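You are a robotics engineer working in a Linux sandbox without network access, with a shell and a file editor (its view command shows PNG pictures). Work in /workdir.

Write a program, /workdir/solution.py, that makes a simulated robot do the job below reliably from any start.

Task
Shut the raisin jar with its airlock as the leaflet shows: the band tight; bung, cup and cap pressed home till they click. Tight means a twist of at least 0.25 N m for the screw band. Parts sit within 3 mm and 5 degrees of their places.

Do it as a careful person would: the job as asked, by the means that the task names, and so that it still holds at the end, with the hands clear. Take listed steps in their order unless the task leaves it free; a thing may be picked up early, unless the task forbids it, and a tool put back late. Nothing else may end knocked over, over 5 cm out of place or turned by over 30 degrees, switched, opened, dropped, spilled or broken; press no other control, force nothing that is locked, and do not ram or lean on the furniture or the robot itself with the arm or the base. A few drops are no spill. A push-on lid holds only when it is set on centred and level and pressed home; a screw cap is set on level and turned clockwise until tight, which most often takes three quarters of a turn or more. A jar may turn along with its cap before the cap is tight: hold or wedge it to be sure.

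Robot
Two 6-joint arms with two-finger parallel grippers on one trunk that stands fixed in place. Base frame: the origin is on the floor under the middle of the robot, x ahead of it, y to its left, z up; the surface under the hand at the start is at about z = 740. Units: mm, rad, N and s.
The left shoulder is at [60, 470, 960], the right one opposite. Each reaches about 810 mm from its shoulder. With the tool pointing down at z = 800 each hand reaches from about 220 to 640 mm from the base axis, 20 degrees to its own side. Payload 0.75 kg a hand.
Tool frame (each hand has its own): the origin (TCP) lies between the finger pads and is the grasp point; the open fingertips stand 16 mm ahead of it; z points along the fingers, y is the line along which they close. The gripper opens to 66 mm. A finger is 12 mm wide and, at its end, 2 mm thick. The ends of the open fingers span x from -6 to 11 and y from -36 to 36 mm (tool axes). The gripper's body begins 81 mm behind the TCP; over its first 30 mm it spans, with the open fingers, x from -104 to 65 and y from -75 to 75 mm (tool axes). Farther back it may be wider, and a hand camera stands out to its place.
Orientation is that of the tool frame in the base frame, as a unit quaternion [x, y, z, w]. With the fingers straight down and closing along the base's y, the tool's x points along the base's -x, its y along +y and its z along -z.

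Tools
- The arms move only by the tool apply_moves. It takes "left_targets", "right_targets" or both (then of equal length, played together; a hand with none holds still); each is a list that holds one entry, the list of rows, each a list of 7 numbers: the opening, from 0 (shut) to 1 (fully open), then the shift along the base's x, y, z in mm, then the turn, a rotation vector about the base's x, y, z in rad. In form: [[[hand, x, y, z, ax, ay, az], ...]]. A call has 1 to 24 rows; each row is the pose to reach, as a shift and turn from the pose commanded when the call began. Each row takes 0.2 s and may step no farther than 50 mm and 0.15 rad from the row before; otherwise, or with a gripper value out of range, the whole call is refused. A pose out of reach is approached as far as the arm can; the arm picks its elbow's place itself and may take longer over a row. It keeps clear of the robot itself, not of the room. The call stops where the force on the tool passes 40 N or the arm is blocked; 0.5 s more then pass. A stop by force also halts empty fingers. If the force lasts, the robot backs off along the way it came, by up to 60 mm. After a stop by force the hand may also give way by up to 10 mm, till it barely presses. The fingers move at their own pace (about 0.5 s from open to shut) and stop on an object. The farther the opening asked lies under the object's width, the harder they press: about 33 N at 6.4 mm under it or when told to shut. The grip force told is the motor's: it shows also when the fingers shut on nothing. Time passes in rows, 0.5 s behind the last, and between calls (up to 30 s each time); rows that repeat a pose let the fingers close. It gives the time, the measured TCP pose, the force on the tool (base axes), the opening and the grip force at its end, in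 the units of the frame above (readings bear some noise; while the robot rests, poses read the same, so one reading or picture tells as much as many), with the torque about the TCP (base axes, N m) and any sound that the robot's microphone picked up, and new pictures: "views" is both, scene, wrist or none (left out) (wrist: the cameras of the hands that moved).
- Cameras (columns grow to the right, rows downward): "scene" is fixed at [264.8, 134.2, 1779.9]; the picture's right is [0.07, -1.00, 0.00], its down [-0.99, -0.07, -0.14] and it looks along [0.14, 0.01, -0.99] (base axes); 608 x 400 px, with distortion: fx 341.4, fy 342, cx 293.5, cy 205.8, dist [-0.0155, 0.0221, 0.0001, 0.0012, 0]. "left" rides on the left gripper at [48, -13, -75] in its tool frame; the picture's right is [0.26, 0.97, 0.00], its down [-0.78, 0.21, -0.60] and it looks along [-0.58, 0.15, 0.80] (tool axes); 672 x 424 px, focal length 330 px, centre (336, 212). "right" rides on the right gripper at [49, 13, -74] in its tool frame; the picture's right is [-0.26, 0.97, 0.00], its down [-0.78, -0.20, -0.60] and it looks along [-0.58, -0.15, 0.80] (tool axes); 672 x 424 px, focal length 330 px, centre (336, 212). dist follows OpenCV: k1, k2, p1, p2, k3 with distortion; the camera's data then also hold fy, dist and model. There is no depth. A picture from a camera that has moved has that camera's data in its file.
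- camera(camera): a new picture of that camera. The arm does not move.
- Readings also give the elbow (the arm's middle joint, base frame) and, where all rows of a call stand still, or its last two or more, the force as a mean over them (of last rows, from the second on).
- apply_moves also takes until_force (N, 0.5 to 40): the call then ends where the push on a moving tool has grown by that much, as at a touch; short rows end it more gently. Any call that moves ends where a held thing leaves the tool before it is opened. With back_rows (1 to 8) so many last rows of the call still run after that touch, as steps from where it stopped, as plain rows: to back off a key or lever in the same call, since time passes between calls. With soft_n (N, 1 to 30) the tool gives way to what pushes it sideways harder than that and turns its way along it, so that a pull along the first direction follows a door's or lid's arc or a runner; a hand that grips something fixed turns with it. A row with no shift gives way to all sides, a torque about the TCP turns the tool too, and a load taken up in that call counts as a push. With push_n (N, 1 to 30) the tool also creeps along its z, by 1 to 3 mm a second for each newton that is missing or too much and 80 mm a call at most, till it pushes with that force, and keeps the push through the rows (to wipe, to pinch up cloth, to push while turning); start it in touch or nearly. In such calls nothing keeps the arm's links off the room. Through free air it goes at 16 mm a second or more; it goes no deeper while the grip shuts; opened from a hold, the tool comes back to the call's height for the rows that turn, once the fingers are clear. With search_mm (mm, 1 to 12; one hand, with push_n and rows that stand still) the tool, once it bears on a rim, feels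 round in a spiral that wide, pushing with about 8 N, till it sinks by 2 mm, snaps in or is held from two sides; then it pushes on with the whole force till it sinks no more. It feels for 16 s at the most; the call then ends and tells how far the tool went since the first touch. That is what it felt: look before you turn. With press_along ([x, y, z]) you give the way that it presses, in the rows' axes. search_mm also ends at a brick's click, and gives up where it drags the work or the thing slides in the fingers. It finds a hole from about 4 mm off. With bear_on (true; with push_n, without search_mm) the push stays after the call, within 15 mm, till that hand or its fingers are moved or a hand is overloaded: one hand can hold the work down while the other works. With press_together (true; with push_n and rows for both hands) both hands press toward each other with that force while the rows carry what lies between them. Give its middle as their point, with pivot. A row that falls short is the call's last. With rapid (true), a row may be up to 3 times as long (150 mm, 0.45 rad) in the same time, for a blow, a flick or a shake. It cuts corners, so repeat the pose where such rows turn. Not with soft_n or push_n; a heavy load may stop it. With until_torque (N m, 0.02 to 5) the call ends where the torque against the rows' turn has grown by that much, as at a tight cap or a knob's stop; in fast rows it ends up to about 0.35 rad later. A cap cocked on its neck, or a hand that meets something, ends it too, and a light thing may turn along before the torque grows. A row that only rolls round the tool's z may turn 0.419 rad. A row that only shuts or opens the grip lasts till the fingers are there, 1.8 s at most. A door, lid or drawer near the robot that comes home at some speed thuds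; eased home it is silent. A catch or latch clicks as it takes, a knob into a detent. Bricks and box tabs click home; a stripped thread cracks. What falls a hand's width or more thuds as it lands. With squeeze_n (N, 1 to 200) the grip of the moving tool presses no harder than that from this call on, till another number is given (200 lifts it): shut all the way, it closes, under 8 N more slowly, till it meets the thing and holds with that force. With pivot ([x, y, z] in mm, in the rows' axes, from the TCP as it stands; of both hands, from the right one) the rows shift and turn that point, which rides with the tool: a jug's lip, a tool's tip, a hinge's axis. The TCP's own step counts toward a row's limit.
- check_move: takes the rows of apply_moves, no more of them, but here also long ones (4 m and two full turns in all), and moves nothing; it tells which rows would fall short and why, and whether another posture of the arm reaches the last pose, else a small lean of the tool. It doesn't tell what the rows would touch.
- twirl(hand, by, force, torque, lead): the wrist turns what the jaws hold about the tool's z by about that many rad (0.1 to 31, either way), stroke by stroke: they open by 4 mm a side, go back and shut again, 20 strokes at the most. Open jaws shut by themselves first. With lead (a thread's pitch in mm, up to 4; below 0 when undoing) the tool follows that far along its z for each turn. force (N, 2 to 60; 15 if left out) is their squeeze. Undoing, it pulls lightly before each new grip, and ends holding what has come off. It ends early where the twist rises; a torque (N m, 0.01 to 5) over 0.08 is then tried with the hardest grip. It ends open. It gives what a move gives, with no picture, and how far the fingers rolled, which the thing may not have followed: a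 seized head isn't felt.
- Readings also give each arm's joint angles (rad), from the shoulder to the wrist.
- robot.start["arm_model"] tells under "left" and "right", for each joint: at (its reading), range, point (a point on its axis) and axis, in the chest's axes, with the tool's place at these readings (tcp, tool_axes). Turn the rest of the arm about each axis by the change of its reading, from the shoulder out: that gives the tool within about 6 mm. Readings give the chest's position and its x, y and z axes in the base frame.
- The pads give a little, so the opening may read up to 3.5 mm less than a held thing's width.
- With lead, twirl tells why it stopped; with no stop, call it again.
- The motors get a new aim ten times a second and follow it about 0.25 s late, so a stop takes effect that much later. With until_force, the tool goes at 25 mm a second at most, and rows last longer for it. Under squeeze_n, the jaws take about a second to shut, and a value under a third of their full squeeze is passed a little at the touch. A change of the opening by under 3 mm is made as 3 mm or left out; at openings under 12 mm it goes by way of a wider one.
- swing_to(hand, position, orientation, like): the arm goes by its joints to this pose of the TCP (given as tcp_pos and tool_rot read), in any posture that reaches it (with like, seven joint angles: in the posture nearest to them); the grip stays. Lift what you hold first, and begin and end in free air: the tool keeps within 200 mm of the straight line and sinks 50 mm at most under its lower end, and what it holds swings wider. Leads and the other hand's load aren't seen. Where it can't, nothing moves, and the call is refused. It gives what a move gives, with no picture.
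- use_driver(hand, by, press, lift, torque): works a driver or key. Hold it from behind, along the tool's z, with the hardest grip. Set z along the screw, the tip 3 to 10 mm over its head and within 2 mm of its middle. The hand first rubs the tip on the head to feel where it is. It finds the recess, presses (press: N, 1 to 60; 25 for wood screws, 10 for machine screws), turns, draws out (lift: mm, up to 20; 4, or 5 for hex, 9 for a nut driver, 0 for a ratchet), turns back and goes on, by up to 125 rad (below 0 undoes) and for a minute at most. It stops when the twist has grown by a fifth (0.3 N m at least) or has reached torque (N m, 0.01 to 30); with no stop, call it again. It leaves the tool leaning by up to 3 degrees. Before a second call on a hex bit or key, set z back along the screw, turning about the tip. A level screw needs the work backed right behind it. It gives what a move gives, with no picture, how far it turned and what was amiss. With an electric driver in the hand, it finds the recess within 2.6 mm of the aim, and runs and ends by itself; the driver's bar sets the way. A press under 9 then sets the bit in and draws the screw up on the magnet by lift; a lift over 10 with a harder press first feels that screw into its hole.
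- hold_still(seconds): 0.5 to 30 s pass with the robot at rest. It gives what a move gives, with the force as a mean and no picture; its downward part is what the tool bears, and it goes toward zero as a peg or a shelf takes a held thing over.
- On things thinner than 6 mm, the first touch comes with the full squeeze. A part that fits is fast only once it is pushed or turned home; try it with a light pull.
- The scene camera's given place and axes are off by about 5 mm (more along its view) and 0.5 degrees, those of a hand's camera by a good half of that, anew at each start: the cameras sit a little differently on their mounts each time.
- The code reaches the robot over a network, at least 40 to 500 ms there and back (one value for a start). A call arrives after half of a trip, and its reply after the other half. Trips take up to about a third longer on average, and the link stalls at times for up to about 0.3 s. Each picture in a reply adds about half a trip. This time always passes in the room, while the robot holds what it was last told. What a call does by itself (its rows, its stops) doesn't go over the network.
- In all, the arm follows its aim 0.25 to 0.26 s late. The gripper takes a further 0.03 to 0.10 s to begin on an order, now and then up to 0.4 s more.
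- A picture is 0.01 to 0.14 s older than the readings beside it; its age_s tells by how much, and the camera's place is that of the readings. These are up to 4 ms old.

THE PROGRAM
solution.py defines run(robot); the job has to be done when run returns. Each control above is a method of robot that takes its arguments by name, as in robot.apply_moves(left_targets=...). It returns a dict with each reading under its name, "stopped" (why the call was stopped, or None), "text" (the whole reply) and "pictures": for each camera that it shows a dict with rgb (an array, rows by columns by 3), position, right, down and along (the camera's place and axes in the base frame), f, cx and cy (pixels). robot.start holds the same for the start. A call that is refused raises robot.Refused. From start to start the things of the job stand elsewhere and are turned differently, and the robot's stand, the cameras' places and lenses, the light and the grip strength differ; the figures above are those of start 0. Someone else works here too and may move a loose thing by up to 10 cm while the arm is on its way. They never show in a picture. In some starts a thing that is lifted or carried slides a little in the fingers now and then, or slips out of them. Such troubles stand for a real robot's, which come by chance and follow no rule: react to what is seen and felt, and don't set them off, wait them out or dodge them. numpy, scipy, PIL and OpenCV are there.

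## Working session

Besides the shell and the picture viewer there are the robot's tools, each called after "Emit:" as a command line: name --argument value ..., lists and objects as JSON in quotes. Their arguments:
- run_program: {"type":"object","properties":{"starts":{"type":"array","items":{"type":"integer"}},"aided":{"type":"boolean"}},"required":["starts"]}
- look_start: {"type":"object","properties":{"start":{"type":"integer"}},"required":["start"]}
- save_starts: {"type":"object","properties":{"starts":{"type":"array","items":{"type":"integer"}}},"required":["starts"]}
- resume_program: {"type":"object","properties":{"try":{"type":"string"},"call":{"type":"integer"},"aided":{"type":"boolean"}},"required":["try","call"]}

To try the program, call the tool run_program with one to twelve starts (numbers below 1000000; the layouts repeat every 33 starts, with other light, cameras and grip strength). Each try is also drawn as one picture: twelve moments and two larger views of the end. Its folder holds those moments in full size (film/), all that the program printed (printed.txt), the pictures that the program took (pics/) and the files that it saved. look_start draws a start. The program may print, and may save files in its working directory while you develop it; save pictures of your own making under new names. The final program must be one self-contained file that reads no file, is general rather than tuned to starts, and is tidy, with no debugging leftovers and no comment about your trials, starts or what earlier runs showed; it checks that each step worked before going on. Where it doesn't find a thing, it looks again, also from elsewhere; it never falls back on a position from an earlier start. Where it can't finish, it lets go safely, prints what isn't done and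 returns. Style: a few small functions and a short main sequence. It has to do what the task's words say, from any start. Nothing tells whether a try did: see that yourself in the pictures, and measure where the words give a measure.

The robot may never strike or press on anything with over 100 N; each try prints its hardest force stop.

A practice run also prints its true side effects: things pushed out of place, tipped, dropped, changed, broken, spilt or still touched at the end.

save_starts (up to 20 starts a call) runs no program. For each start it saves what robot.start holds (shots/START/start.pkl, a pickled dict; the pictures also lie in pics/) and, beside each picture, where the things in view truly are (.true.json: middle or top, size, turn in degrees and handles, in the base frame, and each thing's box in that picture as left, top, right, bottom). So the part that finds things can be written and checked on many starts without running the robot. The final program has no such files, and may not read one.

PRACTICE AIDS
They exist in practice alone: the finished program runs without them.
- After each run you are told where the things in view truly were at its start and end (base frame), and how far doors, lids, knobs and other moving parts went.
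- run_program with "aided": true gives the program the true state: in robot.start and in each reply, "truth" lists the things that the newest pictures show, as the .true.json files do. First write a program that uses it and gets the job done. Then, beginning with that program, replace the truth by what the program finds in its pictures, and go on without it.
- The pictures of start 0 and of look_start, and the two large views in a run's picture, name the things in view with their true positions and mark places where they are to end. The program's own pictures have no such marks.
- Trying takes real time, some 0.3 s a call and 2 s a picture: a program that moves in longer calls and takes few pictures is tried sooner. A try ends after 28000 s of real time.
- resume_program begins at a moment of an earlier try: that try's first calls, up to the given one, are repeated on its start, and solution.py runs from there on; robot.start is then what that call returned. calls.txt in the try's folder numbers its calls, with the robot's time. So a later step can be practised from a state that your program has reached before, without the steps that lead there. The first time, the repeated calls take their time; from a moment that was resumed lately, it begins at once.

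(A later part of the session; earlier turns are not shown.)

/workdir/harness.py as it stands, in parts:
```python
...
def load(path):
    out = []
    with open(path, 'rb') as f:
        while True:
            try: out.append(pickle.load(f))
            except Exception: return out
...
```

```bash
cd /workdir && cat src/h_bench.py src/i_grasp.py src/j_steps.py; cat harness.py; cat replay.py
```

```text
class Setback(Exception):
    """A step didn't work, and has to be begun again."""


def lying(name, place, heading, up=UP):
    """The pose of a part that rests at this place on the table."""
    stem = unit(np.cross(rz(heading)[:, 1], up))
    return Pose(place + 38 * stem + 16 * up, -stem) if name == 'cup' else Pose(place, up)


def centre(name, pose):
    return np.r_[(pose.pos + 38 * pose.axis * (name == 'cup'))[:2], TABLE]


class Bench:
    """What is known of the table: where things lie, what is on the jar, and where the top is bare."""
    PLACES = table_grid((170, 760), (-400, 420), 3)

    def __init__(self, robot):
        self.robot, self.hands = robot, [Hand(robot, side) for side in SHOULDER]
        self.things, self.mounted, self.decoys = {}, [], []
        for hand in self.hands:
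            hand.swing(*self.rest(hand))
            hand.parked = True
            hand.calibrate()

    def rest(self, hand):
        s = np.sign(SHOULDER[hand.side][1])
        return np.array([300., 560 * s, 1040]), tool_rot(.3 * s, .3)

    def park(self):
        for hand in self.hands:
            if not hand.parked:
                travel(hand, *self.rest(hand), self.posts())
                hand.swing(*self.rest(hand))
                hand.parked = True

    def survey(self):
        """With the arms out of the way, find everything that is still on the table."""
        self.park()
        view = View(self.robot.camera(camera='scene')['pictures']['scene'])
        self.cells = table_grid((130, 800), (-450, 470), 8)
        pixels = view.project(self.cells)
        self.bare = view.at(bare(view.tints()) * view.open, pixels) > .2
        for name in PARTS:
            if name not in self.mounted and not (name == 'jar' and self.mounted):
                score, place, heading = spot(view, name, self.PLACES)
                self.things[name] = lying(name, place, heading)._replace(quality=score)

    def posts(self, but=None):
        """What stands in the way, as upright posts (x, y, radius, top)."""
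        rows = []
        for name, pose in self.things.items():
            if name == 'jar':
                top = max([118] + [PARTS[n].seat + PARTS[n].tubes[-1][3] for n in self.mounted])
                tiers = [(0, 41, 98), (0, 31, min(top, 133)), (0, 20, top)]
            else:
                tiers = [(z, 17, 32) for z in (8, 34, 60)] if name == 'cup' else [(0, PARTS[name].radius, PARTS[name].tubes[-1][3])]
            if name != but and name not in self.mounted:
                rows += [[*(pose.pos + z * pose.axis)[:2], r, TABLE + h] for z, r, h in tiers]
        if but:
            gap = np.linalg.norm(self.cells - centre(but, self.things[but]), axis=1) - PARTS[but].radius
            rows += [[x, y, 3, TABLE + 18] for x, y, _ in self.cells[~self.bare & (gap > 22) & (gap < 50)]]
        return np.array(rows + [[0, 0, 1, 0]])

    def vacant(self, places, radius, ignore=()):
        """Which places have bare table all round, but for the things named."""
        taken = ~self.bare
        for name in ignore:
            taken &= np.linalg.norm(self.cells - centre(name, self.things[name]), axis=1) > PARTS[name].radius + .4 * PARTS[name].height + 8
        return cKDTree(self.cells[taken]).query(places)[0] > radius


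Grip = namedtuple('Grip', 'height width opening release squeeze point', defaults=((2, 0, 14),))
GRIPS = {'jar': Grip(111, 53.3, 66, 66, 200), 'weight': Grip(16, 14.6, 40, 24, 20), 'seal': Grip(4.5, 7.6, 24, 15, 15, (2, -23, 14)),
         'disc': Grip(14, 24.9, 46, 40, 20), 'band': Grip(9, 60.2, 66, 66, 200, (0, 0, 14)), 'bung': Grip(14, 24.7, 46, 40, 200),
         'cup': Grip(44, 31, 54, 46, 200, (2, 0, 9)), 'bell': Grip(23, 18.5, 40, 26, 15), 'cap': Grip(5, 37.5, 60, 54, 200),
         'block': Grip(9, 47, 66, 62, 20)}
Grasp = namedtuple('Grasp', 'hand rot')
SPINS = np.radians(np.arange(0, 360, 15))


def shape_of(bench, name):
    return jar_shape(bench.mounted) if name == 'jar' else Shape(PARTS[name].tubes)


def grip_at(hand, name, pose, R):
    """Where the TCP has to be to grip the part with the tool turned so."""
    grip = GRIPS[name]
    return pose.pos + grip.height * pose.axis - R @ (grip.point * np.array([1, 1 if hand.side == 'left' else -1, 1]))


def grasps(bench, name, steepest):
    """The ways to take a part off the table, the easiest first, each with the part's pose in the tool's frame."""
    pose, posts, found = bench.things[name], bench.posts(name), []
    for tilt in np.radians([0, 8, 16, 24, 32, 39, 45, -8, -16, -24]):
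        if name == 'cup':
            turns = [(roll, turn(roll * pose.axis) @ tool_rot(np.arctan2(-pose.axis[1], -pose.axis[0]), tilt)) for roll in np.arange(-3, 4) * .17]
        else:
            turns = [(0, tool_rot(spin, tilt)) for spin in SPINS]
        for hand in bench.hands if tilt <= steepest else ():
            for roll, R in turns:
                p = grip_at(hand, name, pose, R)
                cost = pose_cost(hand.side, p, R, GRIPS[name].opening, posts) + 6 * abs(tilt) * (1 + (tilt < 0)) + 8 * abs(roll)
                cost += .008 * np.linalg.norm(bench.things['jar'].pos - SHOULDER[hand.side])
                if cost < np.inf:
                    found.append((cost, Grasp(hand, R), Pose(R.T @ (pose.pos - p), R.T @ pose.axis)))
    return [each[1:] for each in sorted(found, key=lambda each: each[0])]


def best_spin(hand, held, R, target, width, posts):
    """The tool's best turn about the vertical for bringing the held part to the target, or None."""
    turns = [rz(spin) @ R for spin in SPINS]
    costs = [pose_cost(hand.side, target - R @ held.pos, R, width, posts) for R in turns]
    return turns[np.argmin(costs)] if min(costs) < np.inf else None


def upright(hand, name, held, R, bench):
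    """The tool's turn that stands the held part upright over the jar, or None."""
    seat = bench.things['jar'].pos + UP * (PARTS[name].seat + (15 if name in ('weight', 'bell') else 0))
    return best_spin(hand, held, between(R @ held.axis, UP) @ R, seat, GRIPS[name].release, bench.posts('jar'))


def sight(bench, hand, name):
    """The part's pose as the hand's camera sees it near its known place."""
    view, near = hand.look(), centre(name, bench.things[name])
    score, place, heading = spot(view, name, table_grid(near[0] + np.array([-40, 41]), near[1] + np.array([-40, 41]), 2))
    if score > .15:
        pose = fit(view, shape_of(bench, name), lying(name, place, heading, hand.up), 14, 20., .1 if name == 'cup' else .04)
        if pose.quality > .2:
            return pose
    raise Setback(f'the {name} is not where it was')


def reach_for(bench, hand, name, pose, R):
    """Bring the open fingers round the part, and give its pose as last seen."""
    shape, grip = shape_of(bench, name), GRIPS[name]
    clear = 12 if name not in ('band', 'cup') else 24
    for _ in range(3):
        hand.settle(grip_at(hand, name, pose, R) + clear * hand.up, R, 1.2, 2)
        pose = fit(hand.look(), shape, pose, 4, 3., .02)
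        error = grip_at(hand, name, pose, hand.rot) - hand.pos
        if np.linalg.norm(np.cross(error, hand.up)) < 1.8:
            break
    if hand.shift(error, step=4, until_force=12)['stopped']:
        raise Setback(f'the fingers met something by the {name}')
    return fit(hand.look(), shape, pose, 2, 1.5, .02)


def grip(hand, name, pose):
    """Shut the fingers on the part. They centre it and square it up between them."""
    held = hand.local(pose)
    hand.jaws(0, squeeze_n=GRIPS[name].squeeze)
    if abs(hand.width - GRIPS[name].width) > 3.5:
        hand.jaws(GRIPS[name].opening)
        raise Setback(f'the fingers missed the {name}')
    middle, axis = held.pos + GRIPS[name].height * held.axis, unit(held.axis * [1, 0, 1])
    middle[1] = GRIPS[name].point[1] * (1 if hand.side == 'left' else -1)
    hand.held = name, Pose(middle - GRIPS[name].height * axis, axis)


def pick(bench, name, grasp):
    """Take hold of a part that is on the table."""
    hand, known = grasp.hand, bench.things[name]
    hand.parked = False
    hand.jaws(GRIPS[name].opening)
    over = grip_at(hand, name, known, grasp.rot) + UP * 50
    travel(hand, over, grasp.rot, bench.posts())
    hand.settle(over, grasp.rot, 3, 1)
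    pose = sight(bench, hand, name)
    if name == 'cup':
        if pose.axis @ known.axis < .9:
            bench.things[name] = known._replace(pos=known.pos + 38 * (known.axis - pose.axis), axis=pose.axis)
            raise Setback('the cup lies another way')
    elif PARTS[name].radius > 20:
        hand.up = unit(hand.up + 2 * pose.axis)
    grip(hand, name, reach_for(bench, hand, name, pose, between(known.axis, pose.axis) @ grasp.rot))


def lower(hand, depth):
    """Go straight down by so much, or till the hand meets something."""
    return hand.shift(-hand.up * depth, step=3, until_force=5)


def let_go(hand, name):
    hand.jaws(GRIPS[name].release)
    hand.held = None
    hand.shift(hand.up * 60, step=12)


def carry(bench, hand, R, target):
    """Lift the held part and bring it to the target, turned so."""
    name, held = hand.held
    hand.shift(hand.up * 45, step=15)
    travel(hand, target - R @ held.pos, R, bench.posts(name))
    hand.settle(target - R @ held.pos, R, 3, 1)
    if abs(hand.width - GRIPS[name].width) > 3.5:
        hand.held = None
        raise Setback(f'the {name} slipped out of the fingers')


def set_aside(bench, name, places):
    """Move a part to the first of these places that is free and in reach."""
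    pose = bench.things[name]
    places = places[bench.vacant(places, PARTS[name].radius + 30, [name])]
    for place in places[:60]:
        for grasp, held in grasps(bench, name, 1)[:12]:
            target = place + UP * (pose.pos[2] - TABLE)
            R = best_spin(grasp.hand, held, grasp.rot, target, GRIPS[name].release, bench.posts(name))
            if R is not None:
                pick(bench, name, grasp)
                carry(bench, grasp.hand, R, target + UP * 25)
                lower(grasp.hand, 50)
                return let_go(grasp.hand, name)
    raise Setback(f'there is no room for the {name}')


def distance(side, places):
    return np.linalg.norm((places - SHOULDER[side])[..., :2], axis=-1)


def from_line(places, a, b):
    """How far places lie from the stretch between a and b."""
    t = np.clip(((places - a) * (b - a)).sum(-1) / (((b - a) ** 2).sum(-1) + 1e-9), 0, 1)
    return np.linalg.norm(places - a - t[..., None] * (b - a), axis=-1)


def jar_site(bench):
    """Where the jar should stand, so that a hand can screw the band from straight above: (place, hand, things in the way)."""
    jar, names = bench.things['jar'].pos, [n for n in bench.things if n != 'jar']
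    places = np.vstack([jar, table_grid((260, 600), (-300, 300), 10)])
    cost = .012 * np.linalg.norm(places - jar, axis=1) + 100 * ~bench.vacant(places, 60, bench.things)
    in_way = {}
    for name in names:
        at, radius = centre(name, bench.things[name]), PARTS[name].radius
        in_way[name] = (from_line(at, jar, places) < radius + 52) | (np.linalg.norm(places - at, axis=1) < radius + 68)
        in_way[name][0] = False
        lean = np.min([np.maximum(distance(s, places) - 540, distance(s, at) - 585) for s in SHOULDER], 0)
        cost += 2.5 * in_way[name] + (name != 'block') * np.clip(lean / 100, 0, 2) ** 2 / 2
    costs = [cost + 100 * ((distance(s, places) > 540) | (distance(s, jar) > 700)) + .015 * abs(distance(s, places) - 470) for s in SHOULDER]
    side, i = np.unravel_index(np.argmin(costs), np.shape(costs))
    return places[i], bench.hands[side], [n for n in names if in_way[n][i]]


def handy_places(bench, name, side, lane):
    """Places for a part in easy reach of an arm and clear of the jar's lane, the nearest first."""
    places = table_grid((200, 620), (-340, 340), 12)
    places = places[(from_line(places, *lane) > PARTS[name].radius + 95) & (distance(side, places) > 300)]
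    return places[np.argsort(np.linalg.norm(places - centre(name, bench.things[name]), axis=1) + 4 * np.maximum(distance(side, places) - 570, 0))]


def bring_jar(bench):
    """Slide the jar to where a hand can work on it from straight above."""
    site, hand, in_way = jar_site(bench)
    jar, bench.screwer = bench.things['jar'], hand
    if in_way:
        set_aside(bench, in_way[0], handy_places(bench, in_way[0], hand.side, (jar.pos, site)))
    elif distance(hand.side, jar.pos) > 548:
        posts = bench.posts('jar')
        grasp = next(g for g, held in grasps(bench, 'jar', 1) if g.hand is hand and pose_cost(hand.side, site - g.rot @ held.pos, g.rot, JAWS, posts) < np.inf)
        pick(bench, 'jar', grasp)
        hand.shift(hand.up * 30, step=6)
        hand.shift(between(UP, hand.up) @ (site - jar.pos), step=10)
        lower(hand, 50)
        let_go(hand, 'jar')
    else:
        return True


def mouth(bench):
    """The height of the top of what is on the jar."""
    return max([118] + [PARTS[n].seat + PARTS[n].tubes[-1][3] for n in bench.mounted])


def see_jar(bench, hand, view, guess=None):
    """The jar's pose in this hand's readings, found afresh or checked against a guess."""
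    shape = jar_shape(bench.mounted)
    if guess:
        return fit(view, shape, guess, 1.5, 1.5, .01)
    jar = fit(view, shape, Pose(bench.things['jar'].pos + 118 * (UP - hand.up), hand.up), 24, 30., .04)
    if jar.quality < .2:
        raise Setback('the jar is not where it was')
    hand.up = unit(hand.up + 2 * jar.axis)
    return jar


def see_held(hand, view, reach):
    name, held = hand.held
    pose = fit(view, Shape(PARTS[name].tubes), hand.world(held), reach, 1.5, .02)
    hand.held, view.solids = (name, hand.local(pose)), [(PARTS[name].tubes, pose)]
    return pose


def insert(bench, hand, R):
    """Bring the held part over the jar, line it up by sight and lower it into its seat."""
    name, above = hand.held[0], mouth(bench) + 7
    aside = R[:, 1] * [1, 1, 0] * (-62 if hand.side == 'left' else 62) * (-1 if name == 'seal' else 1)
    carry(bench, hand, R, bench.things['jar'].pos + UP * (above + 22) + aside)
    view = hand.look()
    see_held(hand, view, 3)
    jar = see_jar(bench, hand, view)
    for attempt in range(6):
        for _ in range(4):
            held = hand.held[1]
            R = between(R @ held.axis, jar.axis) @ R
            hand.settle(jar.pos + above * jar.axis - R @ held.pos, R, .7, 3)
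            view = hand.look()
            pose, jar = see_held(hand, view, 1.5), see_jar(bench, hand, view, jar)
            error = jar.pos + ENTER[name] * jar.axis - pose.pos
            if np.linalg.norm(np.cross(error, jar.axis)) < 1.2:
                break
        hand.shift(error - jar.axis * (name != 'bell') * 2, step=3, until_force=5)
        high = (hand.world(hand.held[1]).pos - jar.pos) @ jar.axis - ENTER[name]
        if high < PLAY[name]:
            return jar
        hand.shift(hand.up * 25, step=10)
    raise Setback(f'the {name} does not go in')


ENTER = dict(weight=92, seal=112, disc=115, band=112, bung=125.5, cup=133, bell=190, cap=200)
PLAY = dict(weight=8, seal=3, disc=3, band=9, bung=7, cup=8, bell=8, cap=7)


def press(hand, forces):
    """Push straight down, harder each time, till a click is heard."""
    (p, R), start, clicked = hand.aim, hand.pos, False
    for force in forces:
        here = p + hand.up * ((hand.pos - start) @ hand.up)
        clicked = 'click' in hand.follow([hand.pressing(here, R, -force * hand.up)], step=2.5)['text']
        if clicked:
            break
    hand.follow([(p + hand.up * ((hand.pos - start) @ hand.up + 7), R)], step=5)
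    return clicked


def mount(bench, name):
    """Take a part from the table and put it in its place on the jar."""
    for grasp, held in grasps(bench, name, 1 if name == 'cup' else .57)[:60]:
        R = upright(grasp.hand, name, held, grasp.rot, bench)
        if R is not None:
            break
    else:
        return set_aside(bench, name, handy_places(bench, name, bench.screwer.side, (bench.things['jar'].pos,) * 2))
    hand = grasp.hand
    pick(bench, name, grasp)
    jar = insert(bench, hand, R)
    if name in ('bung', 'cup', 'cap'):
        press(hand, (12, 18, 24, 29, 33))
    if name == 'band':
        press(hand, (10,))
    let_go(hand, name)
    hand.jaws(JAWS)
    fit(hand.look(), Shape(PARTS[name].tubes), Pose(jar.pos + PARTS[name].seat * jar.axis, jar.axis), 8, 10., .05)
    bench.mounted.append(name)
    return True


def screw(bench):
    """Turn the band clockwise, pressing the jar on the table, till it is tight."""
    hand, shape = bench.screwer, Shape(PARTS['band'].tubes)
    hand.parked = False
    hand.jaws(JAWS)
    band = Pose(bench.things['jar'].pos + UP * 112, hand.up)
    R = tool_rot(bearing(hand.side, band.pos))
    travel(hand, band.pos + UP * 65, R, bench.posts())
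    for stroke in range(6):
        R = between(UP, band.axis) @ tool_rot(bearing(hand.side, band.pos)) @ rz(-2.7)
        over = grip_at(hand, 'band', band, R) + 45 * hand.up
        hand.follow(sweep(hand.side, hand.aim, (over + UP * 15, R)))
        hand.swing(over + UP * 15, R)
        hand.settle(over, R, 3, 1)
        band = fit(hand.look(), shape, band, 20 if stroke == 0 else 8, 20., .04)
        hand.up = band.axis
        band = reach_for(bench, hand, 'band', band, between(R[:, 2], -band.axis) @ R)
        grip(hand, 'band', band)
        (p, R), start = hand.aim, hand.pos
        p1, R1 = hand.pressing(p, R, -24 * hand.up)
        hand.follow([(p1, R1)], step=3)
        for part in range(3):
            p1, R1 = hand.aim
            reply = hand.play([(p1 - hand.up * .4 * a, R1 @ rz(a)) for a in np.arange(1, 13) * .15], until_torque=.4)
            if reply['stopped']:
                break
        if not reply['stopped']:
            hand.follow([(p + hand.up * ((hand.pos - start) @ hand.up + 7), R @ rz(5.4))], step=5)
        let_go(hand, 'band')
        if reply['stopped']:
            return True


def run(robot):
    bench = Bench(robot)
    steps = [bring_jar] + [partial(mount, name=n) for n in ('weight', 'seal', 'disc', 'band')] + [screw]
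    for step in steps + [partial(mount, name=n) for n in ('bung', 'cup', 'bell', 'cap')]:
        for _ in range(5):
            try:
                bench.survey()
                if step(bench):
                    break
            except Setback as why:
                print(why)
                if any(hand.held for hand in bench.hands):
                    return
        else:
            return
    bench.park()
"""dev only: records every call, replays a record, logs the solution's functions"""
import pickle, os, sys, time, traceback, numpy as np, cv2
from vis import NAME
np.set_printoptions(precision=1, suppress=True, linewidth=220)
class Done(BaseException): pass
def pack(r):
    r = dict(r); r['pictures'] = {k: dict(p, rgb=cv2.imencode('.png', p['rgb'], [cv2.IMWRITE_PNG_COMPRESSION, 1])[1]) for k, p in (r.get('pictures') or {}).items()}; return r
def unpack(r):
    r = dict(r); r['pictures'] = {k: dict(p, rgb=cv2.imdecode(p['rgb'], 1)) for k, p in r['pictures'].items()}; return r
def load(path):
    out = []
    with open(path, 'rb') as f:
        while True:
            try: out.append(pickle.load(f))
            except Exception: return out
class Proxy:
    def __init__(s, robot, tape=None, upto=0, strict=True):
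        s.robot, s.n, s.tape, s.upto, s.T, s.strict = robot, 0, tape, upto, {}, strict
        s.Refused = robot.Refused if robot else type('Refused', (Exception,), {})
        s.start = unpack(tape[0][2]) if tape else robot.start
        s.rec = open('tape.pkl', 'wb') if robot else None; s.out = open('out.txt', 'w') if robot else open('/workdir/tmp/out.txt', 'w'); s.keep('start', {}, s.start)
    def keep(s, name, k, r):
        if s.rec: pickle.dump((name, k, pack(r)), s.rec); s.rec.flush()
        for t in r.get('truth') or []: s.T[t['name']] = t
    def say(s, *a): print(f'[{s.n}]', *a, file=s.out, flush=True)
    def tr(s, n):
        t = s.T.get(NAME[n]); return f"<{n} {t['centre'][0]:.0f},{t['centre'][1]:.0f} z{t['foot_top_z'][0]:.0f}-{t['foot_top_z'][1]:.0f} yaw{t['yaw']:.0f} tilt{t['tilt']}>" if t else ''
    def __getattr__(s, name):
        def call(**k):
            s.n += 1
            if s.tape and s.n <= s.upto:
                if s.n >= len(s.tape): raise Done
                n0, k0, r = s.tape[s.n]; r = unpack(r)
                if n0 != name or k0.keys() != k.keys(): s.say('DIVERGED', n0, name); raise Done
                for key in k:
                    if 'targets' in key and (np.shape(k0[key]) != np.shape(k[key]) or abs(np.array(k0[key]) - k[key]).max() > .3): s.say('differs')
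            elif s.robot is None: raise Done
            else: r = getattr(s.robot, name)(**k)
            s.keep(name, k, r); return r
        return call
def watch(G, P):
    say = P.say; G['VIEWS'] = []
    def wrap(owner, name, after=None, before=None):
        f = owner[name] if isinstance(owner, dict) else getattr(owner, name)
        def g(*a, **k):
            if before: before(*a, **k)
            r = f(*a, **k)
            if after: after(r, *a, **k)
            return r
        owner.__setitem__(name, g) if isinstance(owner, dict) else setattr(owner, name, g)
    def named(shape):
        for n, p in G['PARTS'].items():
            if p.tubes and list(shape.tubes) == list(p.tubes): return n
        return 'jar'
    def fitted(r, view, shape, guess, reach, *a, **k):
        n = named(shape); top = 118 * (n == 'jar'); at = lambda p: p.pos + top * p.axis
        say(f'  fit {n} r{reach}', at(r), 'd', at(r) - at(guess), 'ax', np.degrees(r.axis[:2]) if r.axis[2] > .9 else r.axis.round(2).tolist(), f'q{r.quality:.2f}', P.tr(n))
        if not G['VIEWS'] or G['VIEWS'][-1][1] is not view: G['VIEWS'].append((P.n, view, []))
        if P.robot is None: G['VIEWS'][-1][2].append((n, G['outline'](view, shape, r)[0], r))
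        else: G['VIEWS'].clear()
    def played(r, arm, poses, **how):
        extra = {k: v for k, v in r.items() if not k.startswith(('left', 'right', 'chest')) and k not in ('time_s', 'text', 'stopped', 'truth', 'pictures', 'stops so far')}
        who = sys._getframe(2).f_code.co_name; who2 = sys._getframe(3).f_code.co_name
        if how or r['stopped'] or extra or who2 in ('press', 'screw', 'stroke'):
            say(f"  {who}/{who2} t{r['time_s']}", arm.pos, 'aim', arm.aim[0], 'F', arm.force, 'T', r[arm.side + '_torque'], f"w{arm.width} q5 {r[arm.side + '_joint angles'][-1]:.2f}", how or '', (r['stopped'] or '')[:90], extra or '')
    def settled(r, arm, p, R, *a, **k): say(f"  settle t{r['time_s']} err", arm.pos - p, f"{np.degrees(np.linalg.norm(G['rotvec'](arm.rot @ R.T))):.1f}deg")
    def surveyed(r, b, *a):
        say('survey', ' '.join(f"{n}:{p.quality:.2f}" + (f"({np.linalg.norm(G['centre'](n, p)[:2] - P.T[NAME[n]]['centre'][:2]):.0f})" if NAME[n] in P.T else '') for n, p in b.things.items() if n not in b.mounted), *[P.tr(n) for n in ['jar'] + b.mounted[-2:]])
    wrap(G, 'fit', fitted); wrap(G['Arm'], 'play', played); wrap(G['Arm'], 'settle', settled); wrap(G['Bench'], 'survey', surveyed)
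    wrap(G['Hand'], 'calibrate', lambda r, h: say('calibrate', h.side, r, h.askew))
    wrap(G, 'spot', lambda r, v, n, pl: len(pl) < 9999 and say('  spot', n, f'{r[0]:.2f}', r[1], f'{np.degrees(r[2]):.0f}'))
    wrap(G, 'pick', None, lambda b, n, g: say('PICK', n, g.hand.side, 'q', np.round(G['ik'](g.hand.side, G['grip_at'](g.hand, n, b.things[n], g.rot), g.rot), 2).tolist(), f'tilt {np.degrees(np.arccos(-g.rot[2, 2])):.0f}'))
    wrap(G, 'jar_site', lambda r, b: say('site', b.things['jar'].pos, '->', r[0], r[1].side, r[2]))
    wrap(G, 'grip', lambda r, h, n, p: say('  held', h.held[1].pos, np.degrees(h.held[1].axis)))
    for f in ('insert', 'screw', 'set_aside', 'press', 'let_go', 'stroke', 'seated', 'reseat'):
        if f in G: wrap(G, f, lambda r, *a, f=f, **k: f in ('press', 'screw', 'seated') and say(f, '->', r), lambda *a, f=f, **k: say(f.upper(), *[x for x in a if isinstance(x, str)]))
    init = G['Setback'].__init__
    G['Setback'].__init__ = lambda s, why: (say('SETBACK', why), Exception.__init__(s, why))[1]
def drive(G, main, robot, resume=None):
    P = Proxy(robot, load(f'/workdir/runs/{resume[0]}/tape.pkl'), resume[1]) if resume else Proxy(robot)
    watch(G, P)
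    try: main(P)
    except Done: pass
    except Exception: P.say(traceback.format_exc()); print(traceback.format_exc()[-600:])
    P.say('END', *[P.tr(n) for n in NAME]); return P
"""replay.py RUN [from to cols scale] : offline replay with the run's own code; draws the fits of calls from..to into tmp/s.png"""
import sys,harness,cv2,numpy as np
from vis import grid
run=sys.argv[1]; src=open(f'runs/{run}/solution.py').read().split('import sys; sys.path.insert')[0]; G={}; exec(src,G)
sel=[int(x) for x in sys.argv[2].split(',')] if ',' in sys.argv[2] else range(int(sys.argv[2].split('-')[0]),int(sys.argv[2].split('-')[-1])+1)
cols=int(sys.argv[3]) if len(sys.argv)>3 else 4; sc=float(sys.argv[4]) if len(sys.argv)>4 else .6
G['spot']=G['spot']; P=harness.drive(G,G['run'],None,(run,max(sel))); ims=[]
for n,v,fits in G['VIEWS']:
    if n in sel:
        im=cv2.resize(v.rgb,None,fx=2,fy=2,interpolation=cv2.INTER_CUBIC)
        for k,(name,Pt,r) in enumerate(fits):
            for q in (v.project(Pt)+.5)*2-.5: cv2.circle(im,tuple(np.int32(q*16)),18,[(255,0,255),(0,255,255),(0,255,0)][k%3],-1,cv2.LINE_AA,4)
        im=im[::-1,::-1][250:,250:1100]; im=cv2.resize(im,None,fx=sc*.78,fy=sc*.78,interpolation=cv2.INTER_AREA); cv2.putText(im,f"{n} "+' '.join(f'{a}:{r.quality:.2f}' for a,_,r in fits),(3,14),0,.5,(255,255,0)); ims.append(im)
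grid(ims,'tmp/s.png',cols)
```

View /workdir/start0/pics/000_scene.png

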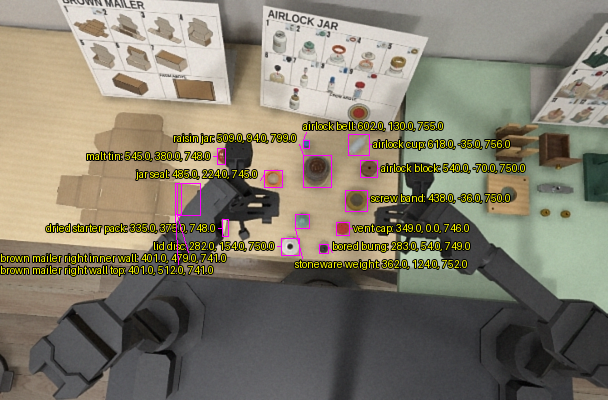

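```bash
cd /workdir && ls runs | tail -20; ls runs/016_start0 runs/016_start0/pics | head -40; cat shots/0/pics/000_scene.true.json | python3 -c "
import json,sys
for t in json.load(sys.stdin): print(t)
" 2>/dev/null | cut -c1-330; cat vis.py | head -20
```

```text
007_start5
007_start6
008_start5
009_start0
010_start0
011_start0
012_start0
013_start0
014_start0
014_start33
014_start66
014_start99
015_start0
015_start33
016_start0
016_start3
016_start5
016_start6
017_start0
017_start6
runs/016_start0:
calls.txt
film
film.png
out.txt
pics
printed.txt
solution.py
tape.pkl

runs/016_start0/pics:
000_left.json
000_left.png
000_right.json
000_right.png
000_scene.json
000_scene.png
002_left.json
002_left.png
004_right.json
004_right.png
006_scene.json
006_scene.png
011_left.json
011_left.png
015_scene.json
015_scene.png
020_left.json
020_left.png
024_scene.json
024_scene.png
029_left.json
029_left.png
033_scene.json
033_scene.png
038_left.json
038_left.png
042_scene.json
042_scene.png
047_left.json
time_s
things
import numpy as np, cv2
from scipy.spatial.transform import Rotation as Rot
UP=np.array([0.,0,1])
def unit(v): v=np.asarray(v,float); return v/np.linalg.norm(v,axis=-1,keepdims=True)
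SHAPE={
 'weight':[(0,21,0,11),(0,8,11,23.5)],
 'seal':[(19,22,0,6),(19,27,6,9.5)],
 'disc':[(8,17.5,0,6),(8,27,6,9),(8.5,12.5,9,21)],
 'band':[(28,31,0,18),(20,31,18,21)],
 'bung':[(4,8,0,11),(5,12.5,11,19)],
 'bell':[(0,10,0,30)],
 'cap':[(0,19.5,0,12)],
 'block':[(4.5,24,0,20)],
 'cup':[(0,4,0,12),(0,6,12,20),(0,16,26,48),(0,16,48,76)],
 'jar':[(0,40,0,88),(23,26.5,98,118)],
}
NAME={'weight':'stoneware weight','seal':'jar seal','disc':'lid disc','band':'screw band','bung':'bored bung','bell':'airlock bell','cap':'vent cap','block':'airlock block','cup':'airlock cup','jar':'raisin jar'}
FINGER=np.array([[7.5,0,16],[-2.2,0,16],[-22.2,5.5,-41],[7.5,2.6,16],[15.2,18,-21],[34,5.5,-41],[34,30,-41],[-22,30,-41],[10,8,-55]])
class View:
    def __init__(s,pic,shift=np.zeros(3)):
```

```bash
cd /workdir && mv src/zz.py old/zz_backlash.py; cut -c1-200 runs/016_start6/out.txt | head -90; cat runs/016_start6/calls.txt | head -5; python3 -c "
import json
d=json.load(open('shots/0/pics/000_scene.true.json'))
for t in d['things']:
    if 'mailer' not in t['name']: print(t)
" | cut -c1-300
```

```text
[2] calibrate left True [-2.3  3.9  3.3]
[4] calibrate right True [-0.5  1.6 -0.6]
[5] survey jar:0.56(6) weight:0.78(4) seal:0.95(5) disc:0.92(3) band:0.46(4) bung:0.78(3) cup:0.69(5) bell:0.76(0) cap:1.01(4) block:0.67(3) <jar 486,119 z740-858 yaw-158 tilt0>
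[5] site [491. 116. 740.] -> [470. 140. 740.] left []
[5] PICK jar left q [-0.69, 1.04, 0.7, -0.0, 1.4, 0.1] tilt 0
[9]   settle t14.8 err [ 1.   0.5 -1.2] 0.3deg
[10]   spot jar 0.20 [491. 116. 740.] 0
[10]   fit jar r14 [490.1 111.7 855.6] d [-0.9 -4.3 -2.4] ax [-2.5 -0.4] q0.37 <jar 486,119 z740-858 yaw-158 tilt0>
[12]   settle t18.0 err [0.3 0.7 0.3] 0.1deg
[13]   fit jar r4 [486.1 110.1 855.3] d [-3.9 -1.5 -0.3] ax [-3.5 -1.1] q0.32 <jar 486,119 z740-858 yaw-158 tilt0>
[15]   settle t21.0 err [ 0.5  0.1 -0.6] 0.3deg
[16]   fit jar r4 [485.7 109.4 856.1] d [-0.4 -0.8  0.8] ax [-4.1 -1.4] q0.40 <jar 486,119 z740-858 yaw-158 tilt0>
[17]   follow/shift t22.3 [488.1 108.8 864.1] aim [490.7 108.7 869.7] F [ 1.1 -1.7  2.6] T [0.04, 0.05, 0.09] w65.9 q5 -0.07 {'until_force': 12}  
[18]   fit jar r2 [485.1 109.2 856. ] d [-0.6 -0.2 -0. ] ax [-4.1 -1.5] q0.39 <jar 486,119 z740-858 yaw-158 tilt0>
[19]   jaws/grip t23.9 [487.4 108.  863.7] aim [490.7 108.7 869.7] F [ 4.8 -4.5  7.8] T [0.29, -0.05, 0.13] w53.3 q5 -0.07 {'squeeze_n': 200}  
[19]   held [  2.2   0.  126.1] [  0.5  -0.  -57.3]
[22]   follow/shift t28.7 [463.3 133.1 863.6] aim [468.9 132.6 894.1] F [ 0.8 -1.   0. ] T [0.02, -0.22, 0.01] w53.3 q5 -0.07 {'until_force': 5} stopped in row 6 (left hand): the force on the tool cha
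[22] LET_GO jar
[27] survey jar:0.57(7) weight:0.81(4) seal:0.90(5) disc:0.94(3) band:0.47(4) bung:0.76(6) cup:0.69(5) bell:0.75(0) cap:0.99(1) block:0.69(3) <jar 460,144 z740-858 yaw-158 tilt0>
[27] site [467. 143. 740.] -> [467. 143. 740.] left []
[28] survey jar:0.57(7) weight:0.79(4) seal:0.90(5) disc:0.93(4) band:0.46(4) bung:0.74(6) cup:0.67(5) bell:0.76(0) cap:1.01(4) block:0.67(3) <jar 460,144 z740-858 yaw-158 tilt0>
[28] PICK weight left q [-0.44, 0.68, 1.76, -0.0, 0.71, 0.08] tilt 0
[31]   settle t46.4 err [ 2.7 -1.8  2.3] 0.2deg
[32]   spot weight 0.90 [411. 297. 740.] 0
[32]   fit weight r14 [409.4 299.  737.6] d [-1.6  2.  -2.4] ax [-2.1 -0.3] q0.32 <weight 404,302 z740-763 yaw63 tilt0>
[33]   settle t48.1 err [ 1.   0.4 -0.3] 0.2deg
[34]   fit weight r4 [410.9 297.7 738.3] d [ 1.5 -1.3  0.7] ax [-2.1 -0.3] q0.02 <weight 326,253 z740-763 yaw58 tilt0>
[35]   follow/shift t49.4 [410.2 299.  767.6] aim [413.1 297.5 770.8] F [-1.   0.   3.4] T [0.01, 0.1, 0.08] w40.0 q5 -0.03 {'until_force': 12}  
[36]   fit weight r2 [411.2 297.7 738.5] d [0.3 0.  0.2] ax [-2.1 -0.3] q0.03 <weight 326,253 z740-763 yaw58 tilt0>
[37]   jaws/grip t51.5 [409.5 298.9 766.4] aim [413.1 297.5 770.8] F [-1.2  0.6  0.8] T [-0.07, -0.08, -0.03] w0.0 q5 -0.04 {'squeeze_n': 20}  
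[38] SETBACK the fingers missed the weight
[41] survey jar:0.56(7) weight:0.78(1) seal:0.91(5) disc:0.93(4) band:0.47(4) bung:0.75(6) cup:0.67(5) bell:0.77(0) cap:0.99(4) block:0.68(3) <jar 460,144 z740-858 yaw-158 tilt0>
[41] PICK weight left q [-0.68, 0.59, 1.93, -0.0, 0.62, 0.1] tilt 0
[44]   settle t65.9 err [-0.2 -1.1  1.4] 0.3deg
[45]   spot weight 0.78 [332. 244. 740.] 0
[45]   fit weight r14 [330.6 245.8 738.9] d [-1.4  1.8 -1.1] ax [-2.3 -0.4] q0.44 <weight 326,253 z740-763 yaw58 tilt0>
[46]   settle t67.9 err [ 0.1  0.3 -0.8] 0.3deg
[47]   fit weight r4 [327.7 243.3 738.3] d [-2.9 -2.5 -0.6] ax [-2.4 -0.3] q0.35 <weight 326,253 z740-763 yaw58 tilt0>
[48]   settle t69.4 err [ 0.2 -0.4  0.2] 0.3deg
[49]   fit weight r4 [327.  243.1 739.3] d [-0.7 -0.3  1. ] ax [-2.4 -0.2] q0.40 <weight 326,253 z740-763 yaw58 tilt0>
[50]   follow/shift t70.7 [327.3 242.2 770.1] aim [328.7 243.1 771.4] F [ 0.2 -1.8  2.6] T [0.07, 0.05, 0.11] w40.0 q5 -0.02 {'until_force': 12}  
[51]   fit weight r2 [326.2 242.6 739.7] d [-0.8 -0.4  0.4] ax [-2.4 -0. ] q0.40 <weight 326,253 z740-763 yaw58 tilt0>
[52]   jaws/grip t72.4 [326.9 243.1 768.9] aim [328.7 243.1 771.4] F [ 1.1 -2.   4.1] T [0.06, 0.15, 0.05] w14.8 q5 -0.02 {'squeeze_n': 20}  
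[52]   held [ 2.6  0.  30.6] [  0.2   0.  -57.3]
[52] INSERT
[55]   settle t78.3 err [-0.6  2.2 -2.4] 0.3deg
[56]   fit weight r3 [423.3 100.5 885.5] d [ 0.7 -0.5  1. ] ax [0.2 0. ] q0.40 <weight 423,109 z885-913 yaw56 tilt4>
[56]   fit jar r24 [468.  135.9 855.9] d [ 1.  -7.1 -2.1] ax [-3.9 -0. ] q0.31 <jar 460,144 z740-858 yaw-158 tilt0>
[58]   settle t82.2 err [-0.1 -0.4 -0.2] 0.1deg
[59]   fit weight r1.5 [467.3 135.  863.2] d [-0.2  0.   0.3] ax [-4.  0.] q0.48 <weight 466,144 z862-887 yaw56 tilt1>
[59]   fit jar r1.5 [467.3 135.7 855.8] d [-0.7 -0.2 -0.1] ax [-3.9 -0. ] q0.16 <jar 460,144 z740-858 yaw-158 tilt0>
[60]   follow/shift t83.9 [467.2 133.4 886.6] aim [469.8 135.4 892.1] F [-3.1  1.7  0.4] T [-0.02, -0.15, 0.03] w14.8 q5 -0.07 {'until_force': 5} stopped in row 5 (left hand): the force on the tool ch
[63]   settle t87.9 err [-0.7  0.1 -0. ] 0.3deg
[64]   fit weight r1.5 [466.3 135.6 862.3] d [0.1 0.2 0.1] ax [-4.1 -0.1] q0.45 <weight 465,144 z862-886 yaw57 tilt1>
[64]   fit jar r1.5 [466.  135.4 855.6] d [-1.3 -0.3 -0.2] ax [-3.9 -0. ] q0.17 <jar 460,144 z740-858 yaw-158 tilt0>
[65]   follow/shift t89.5 [465.  135.4 886.7] aim [468.7 139.1 885.3] F [-2.2  0.4 -0.7] T [-0.04, -0.13, 0.01] w14.8 q5 -0.07 {'until_force': 5} stopped in row 4 (left hand): the force on the tool ch
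[69]   settle t94.7 err [-0.1 -0.1 -0.4] 0.4deg
[70]   fit weight r1.5 [465.8 135.  861.8] d [-0.  0.  0.] ax [-3.8  0.2] q0.45 <weight 465,143 z862-886 yaw56 tilt1>
[70]   fit jar r1.5 [464.6 135.1 855.8] d [-1.4 -0.3  0.2] ax [-3.8 -0.1] q0.28 <jar 460,144 z740-858 yaw-158 tilt0>
[72]   settle t97.6 err [-0.3 -0.4 -0.2] 0.2deg
[73]   fit weight r1.5 [463.5 134.4 862.5] d [-0.  0.  0.] ax [-3.8 -0.3] q0.45 <weight 463,143 z862-886 yaw57 tilt1>
[73]   fit jar r1.5 [464.  134.9 856. ] d [-0.6 -0.2  0.3] ax [-3.8 -0.1] q0.29 <jar 460,144 z740-858 yaw-158 tilt0>
[74]   follow/shift t101.0 [462.7 133.2 861. ] aim [468.2 139.1 852.5] F [-4.4  2.2  0.3] T [-0.06, -0.16, 0.02] w14.8 q5 -0.06 {'until_force': 5} stopped in row 12 (left hand): the force on the tool 
[74] LET_GO weight
[78]   fit weight r8 [467.5 135.8 832.3] d [1.7 0.8 2.2] ax [-4.3 -0.9] q0.53 <weight 462,143 z832-855 yaw57 tilt0>
[81] survey jar:0.56(7) seal:0.91(5) disc:0.93(3) band:0.45(4) bung:0.75(6) cup:0.66(5) bell:0.77(0) cap:0.98(4) block:0.66(3) <jar 460,144 z740-858 yaw-158 tilt0> <weight 462,143 z832-855 yaw57 tilt0
[81] PICK seal left q [-0.43, 0.92, 1.31, 0.0, 0.9, -0.17] tilt 0
[84]   settle t120.6 err [ -3.7   4.5 -12. ] 0.9deg
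[85]   spot seal 0.31 [484. 244. 740.] 0
[85]   fit seal r14 [486.4 241.5 736.9] d [ 2.4 -2.5 -3.1] ax [-3.6  0.3] q0.47 <seal 485,244 z740-749 yaw-38 tilt0>
[86]   settle t122.5 err [0.4 0.5 0.3] 0.2deg
[87]   fit seal r4 [484.3 238.5 738.6] d [-2.1 -2.9  1.6] ax [-3.7  0.2] q0.45 <seal 485,244 z740-749 yaw-38 tilt0>
[88]   settle t124.0 err [0.9 0.  0.3] 0.5deg
[89]   fit seal r4 [484.7 238.3 738.8] d [ 0.4 -0.3  0.3] ax [-3.7  0. ] q0.48 <seal 485,244 z740-749 yaw-38 tilt0>
[90]   follow/shift t125.5 [490.6 261.  757.5] aim [493.6 261.3 761.1] F [ 1.1 -1.5  2.3] T [0.03, 0.09, 0.11] w24.1 q5 0.22 {'until_force': 12}  
[91]   fit seal r2 [483.6 237.8 738.8] d [-1.2 -0.5 -0. ] ax [-3.7 -0.1] q0.42 <seal 485,244 z740-749 yaw-38 tilt0>
[92]   jaws/grip t127.0 [489.3 261.5 755.1] aim [493.6 261.3 761.1] F [-1.5 -0.3  5.2] T [-0.05, 0.05, 0.02] w7.6 q5 0.22 {'squeeze_n': 15}  
[92]   held [  1.9 -23.   18.2] [  0.2  -0.  -57.3]
[92] INSERT
[95]   settle t132.1 err [-0.5 -0.1 -1.2] 0.4deg
[96]   fit seal r3 [496.9 196.5 885.8] d [-0.4  0.4 -0. ] ax [0.1 0.4] q0.50 <seal 497,203 z889-902 yaw-57 tilt4>
[96]   fit jar r24 [466.5 127.5 838.4] d [ -0.5 -15.5 -19.6] ax [-3.4 -0.2] q0.26 <jar 460,144 z740-858 yaw-158 tilt0>
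[99]   settle t137.1 err [-1.3 -5.6  8.4] 1.3deg
[100]   fit seal r1.5 [465.5 121.2 854.4] d [ 0.2 -0.2  0.2] ax [-4.1  0.7] q0.40 <seal 466,129 z858-869 yaw-57 tilt1>
[100]   fit jar r1.5 [466.3 127.9 838.4] d [-0.2  0.5 -0. ] ax [-3.4 -0.2] q0.19 <jar 461,144 z740-859 yaw-158 tilt1>
[103]   follow/settle t141.8 [478.6 140.7 873.6] aim [478.6 140.7 873.6] F [-0.2  0.2  0. ] T [-0.01, 0.02, 0.08] w7.6 q5 0.16  stopped in row 4 (left hand): the force on the tool passed its limit at 
[103]   settle t141.8 err [ 0.5 -5.9  9.3] 1.3deg
[104]   fit seal r1.5 [466.9 121.2 855.2] d [0.3 0.2 0.2] ax [-4.   0.9] q0.38 <seal 467,130 z857-871 yaw-57 tilt3>
[104]   fit jar r1.5 [466.2 128.2 838.5] d [-0.1  0.3  0.1] ax [-3.4 -0.2] q0.15 <jar 460,144 z740-858 yaw-159 tilt0>
[105]   follow/settle t143.8 [481.6 144.1 873.9] aim [481.6 144.1 873.9] F [-0.1  0.7  0.7] T [-0.08, -0.03, 0.07] w7.6 q5 0.17  stopped in row 5 (left hand): the force on the tool passed its limit at
1 2.2 s swing_to
2 2.3 s camera
3 4.8 s swing_to
4 4.9 s camera
5 5.0 s camera
{'name': 'raisin jar', 'centre': [509.0, 94.0, 799.0], 'size': [80.0, 80.0, 118.0], 'yaw': 101.0, 'tilt': 0, 'foot_top_z': [740.0, 858.0], 'box': [303, 155, 331, 187]}
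{'name': 'stoneware weight', 'centre': [362.0, 124.0, 752.0], 'size': [42.0, 42.0, 24.0], 'yaw': -160.0, 'tilt': 0, 'foot_top_z': [740.0, 763.0], 'box': [295, 214, 309, 228]}
{'name': 'jar seal', 'centre': [485.0, 224.0, 745.0], 'size': [54.0, 54.0, 10.0], 'yaw': 19.0, 'tilt': 0, 'foot_top_z': [740.0, 749.0], 'box': [264, 170, 282, 187]}
{'name': 'lid disc', 'centre': [282.0, 154.0, 750.0], 'size': [54.0, 54.0, 21.0], 'yaw': -154.0, 'tilt': 0, 'foot_top_z': [740.0, 761.0], 'box': [281, 238, 299, 255]}
{'name': 'airlock bell', 'centre': [602.0, 130.0, 755.0], 'size': [20.0, 20.0, 30.0], 'yaw': 21.0, 'tilt': 0, 'foot_top_z': [740.0, 770.0], 'box': [303, 140, 309, 148]}
{'name': 'screw band', 'centre': [438.0, -36.0, 750.0], 'size': [62.0, 62.0, 21.0], 'yaw': -87.0, 'tilt': 0, 'foot_top_z': [740.0, 761.0], 'box': [345, 190, 367, 211]}
{'name': 'bored bung', 'centre': [283.0, 54.0, 749.0], 'size': [26.0, 25.0, 19.0], 'yaw': -125.0, 'tilt': 0, 'foot_top_z': [740.0, 759.0], 'box': [319, 244, 328, 253]}
{'name': 'airlock cup', 'centre': [618.0, -35.0, 756.0], 'size': [32.0, 32.0, 76.0], 'yaw': -40.0, 'tilt': 90, 'foot_top_z': [740.0, 772.0], 'box': [348, 134, 369, 155]}
{'name': 'vent cap', 'centre': [349.0, 0.0, 746.0], 'size': [39.0, 39.0, 12.0], 'yaw': 78.0, 'tilt': 0, 'foot_top_z': [740.0, 752.0], 'box': [336, 222, 349, 235]}
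{'name': 'airlock block', 'centre': [540.0, -70.0, 750.0], 'size': [48.0, 48.0, 20.0], 'yaw': -90.0, 'tilt': 0, 'foot_top_z': [740.0, 760.0], 'box': [360, 160, 377, 177]}
{'name': 'dried starter pack', 'centre': [335.0, 375.0, 748.0], 'size': [70.0, 45.0, 17.0], 'yaw': -4.0, 'tilt': 0, 'foot_top_z': [740.0, 757.0], 'box': [222, 219, 228, 236]}
{'name': 'salt pack', 'centre': [445.0, 375.0, 748.0], 'size': [65.0, 40.0, 17.0], 'yaw': 5.0, 'tilt': 0, 'foot_top_z': [740.0, 757.0]}
{'name': 'malt tin', 'centre': [545.0, 380.0, 748.0], 'size': [46.0, 46.0, 17.0], 'yaw': -90.0, 'tilt': 0, 'foot_top_z': [740.0, 757.0], 'box': [217, 148, 225, 164]}
```

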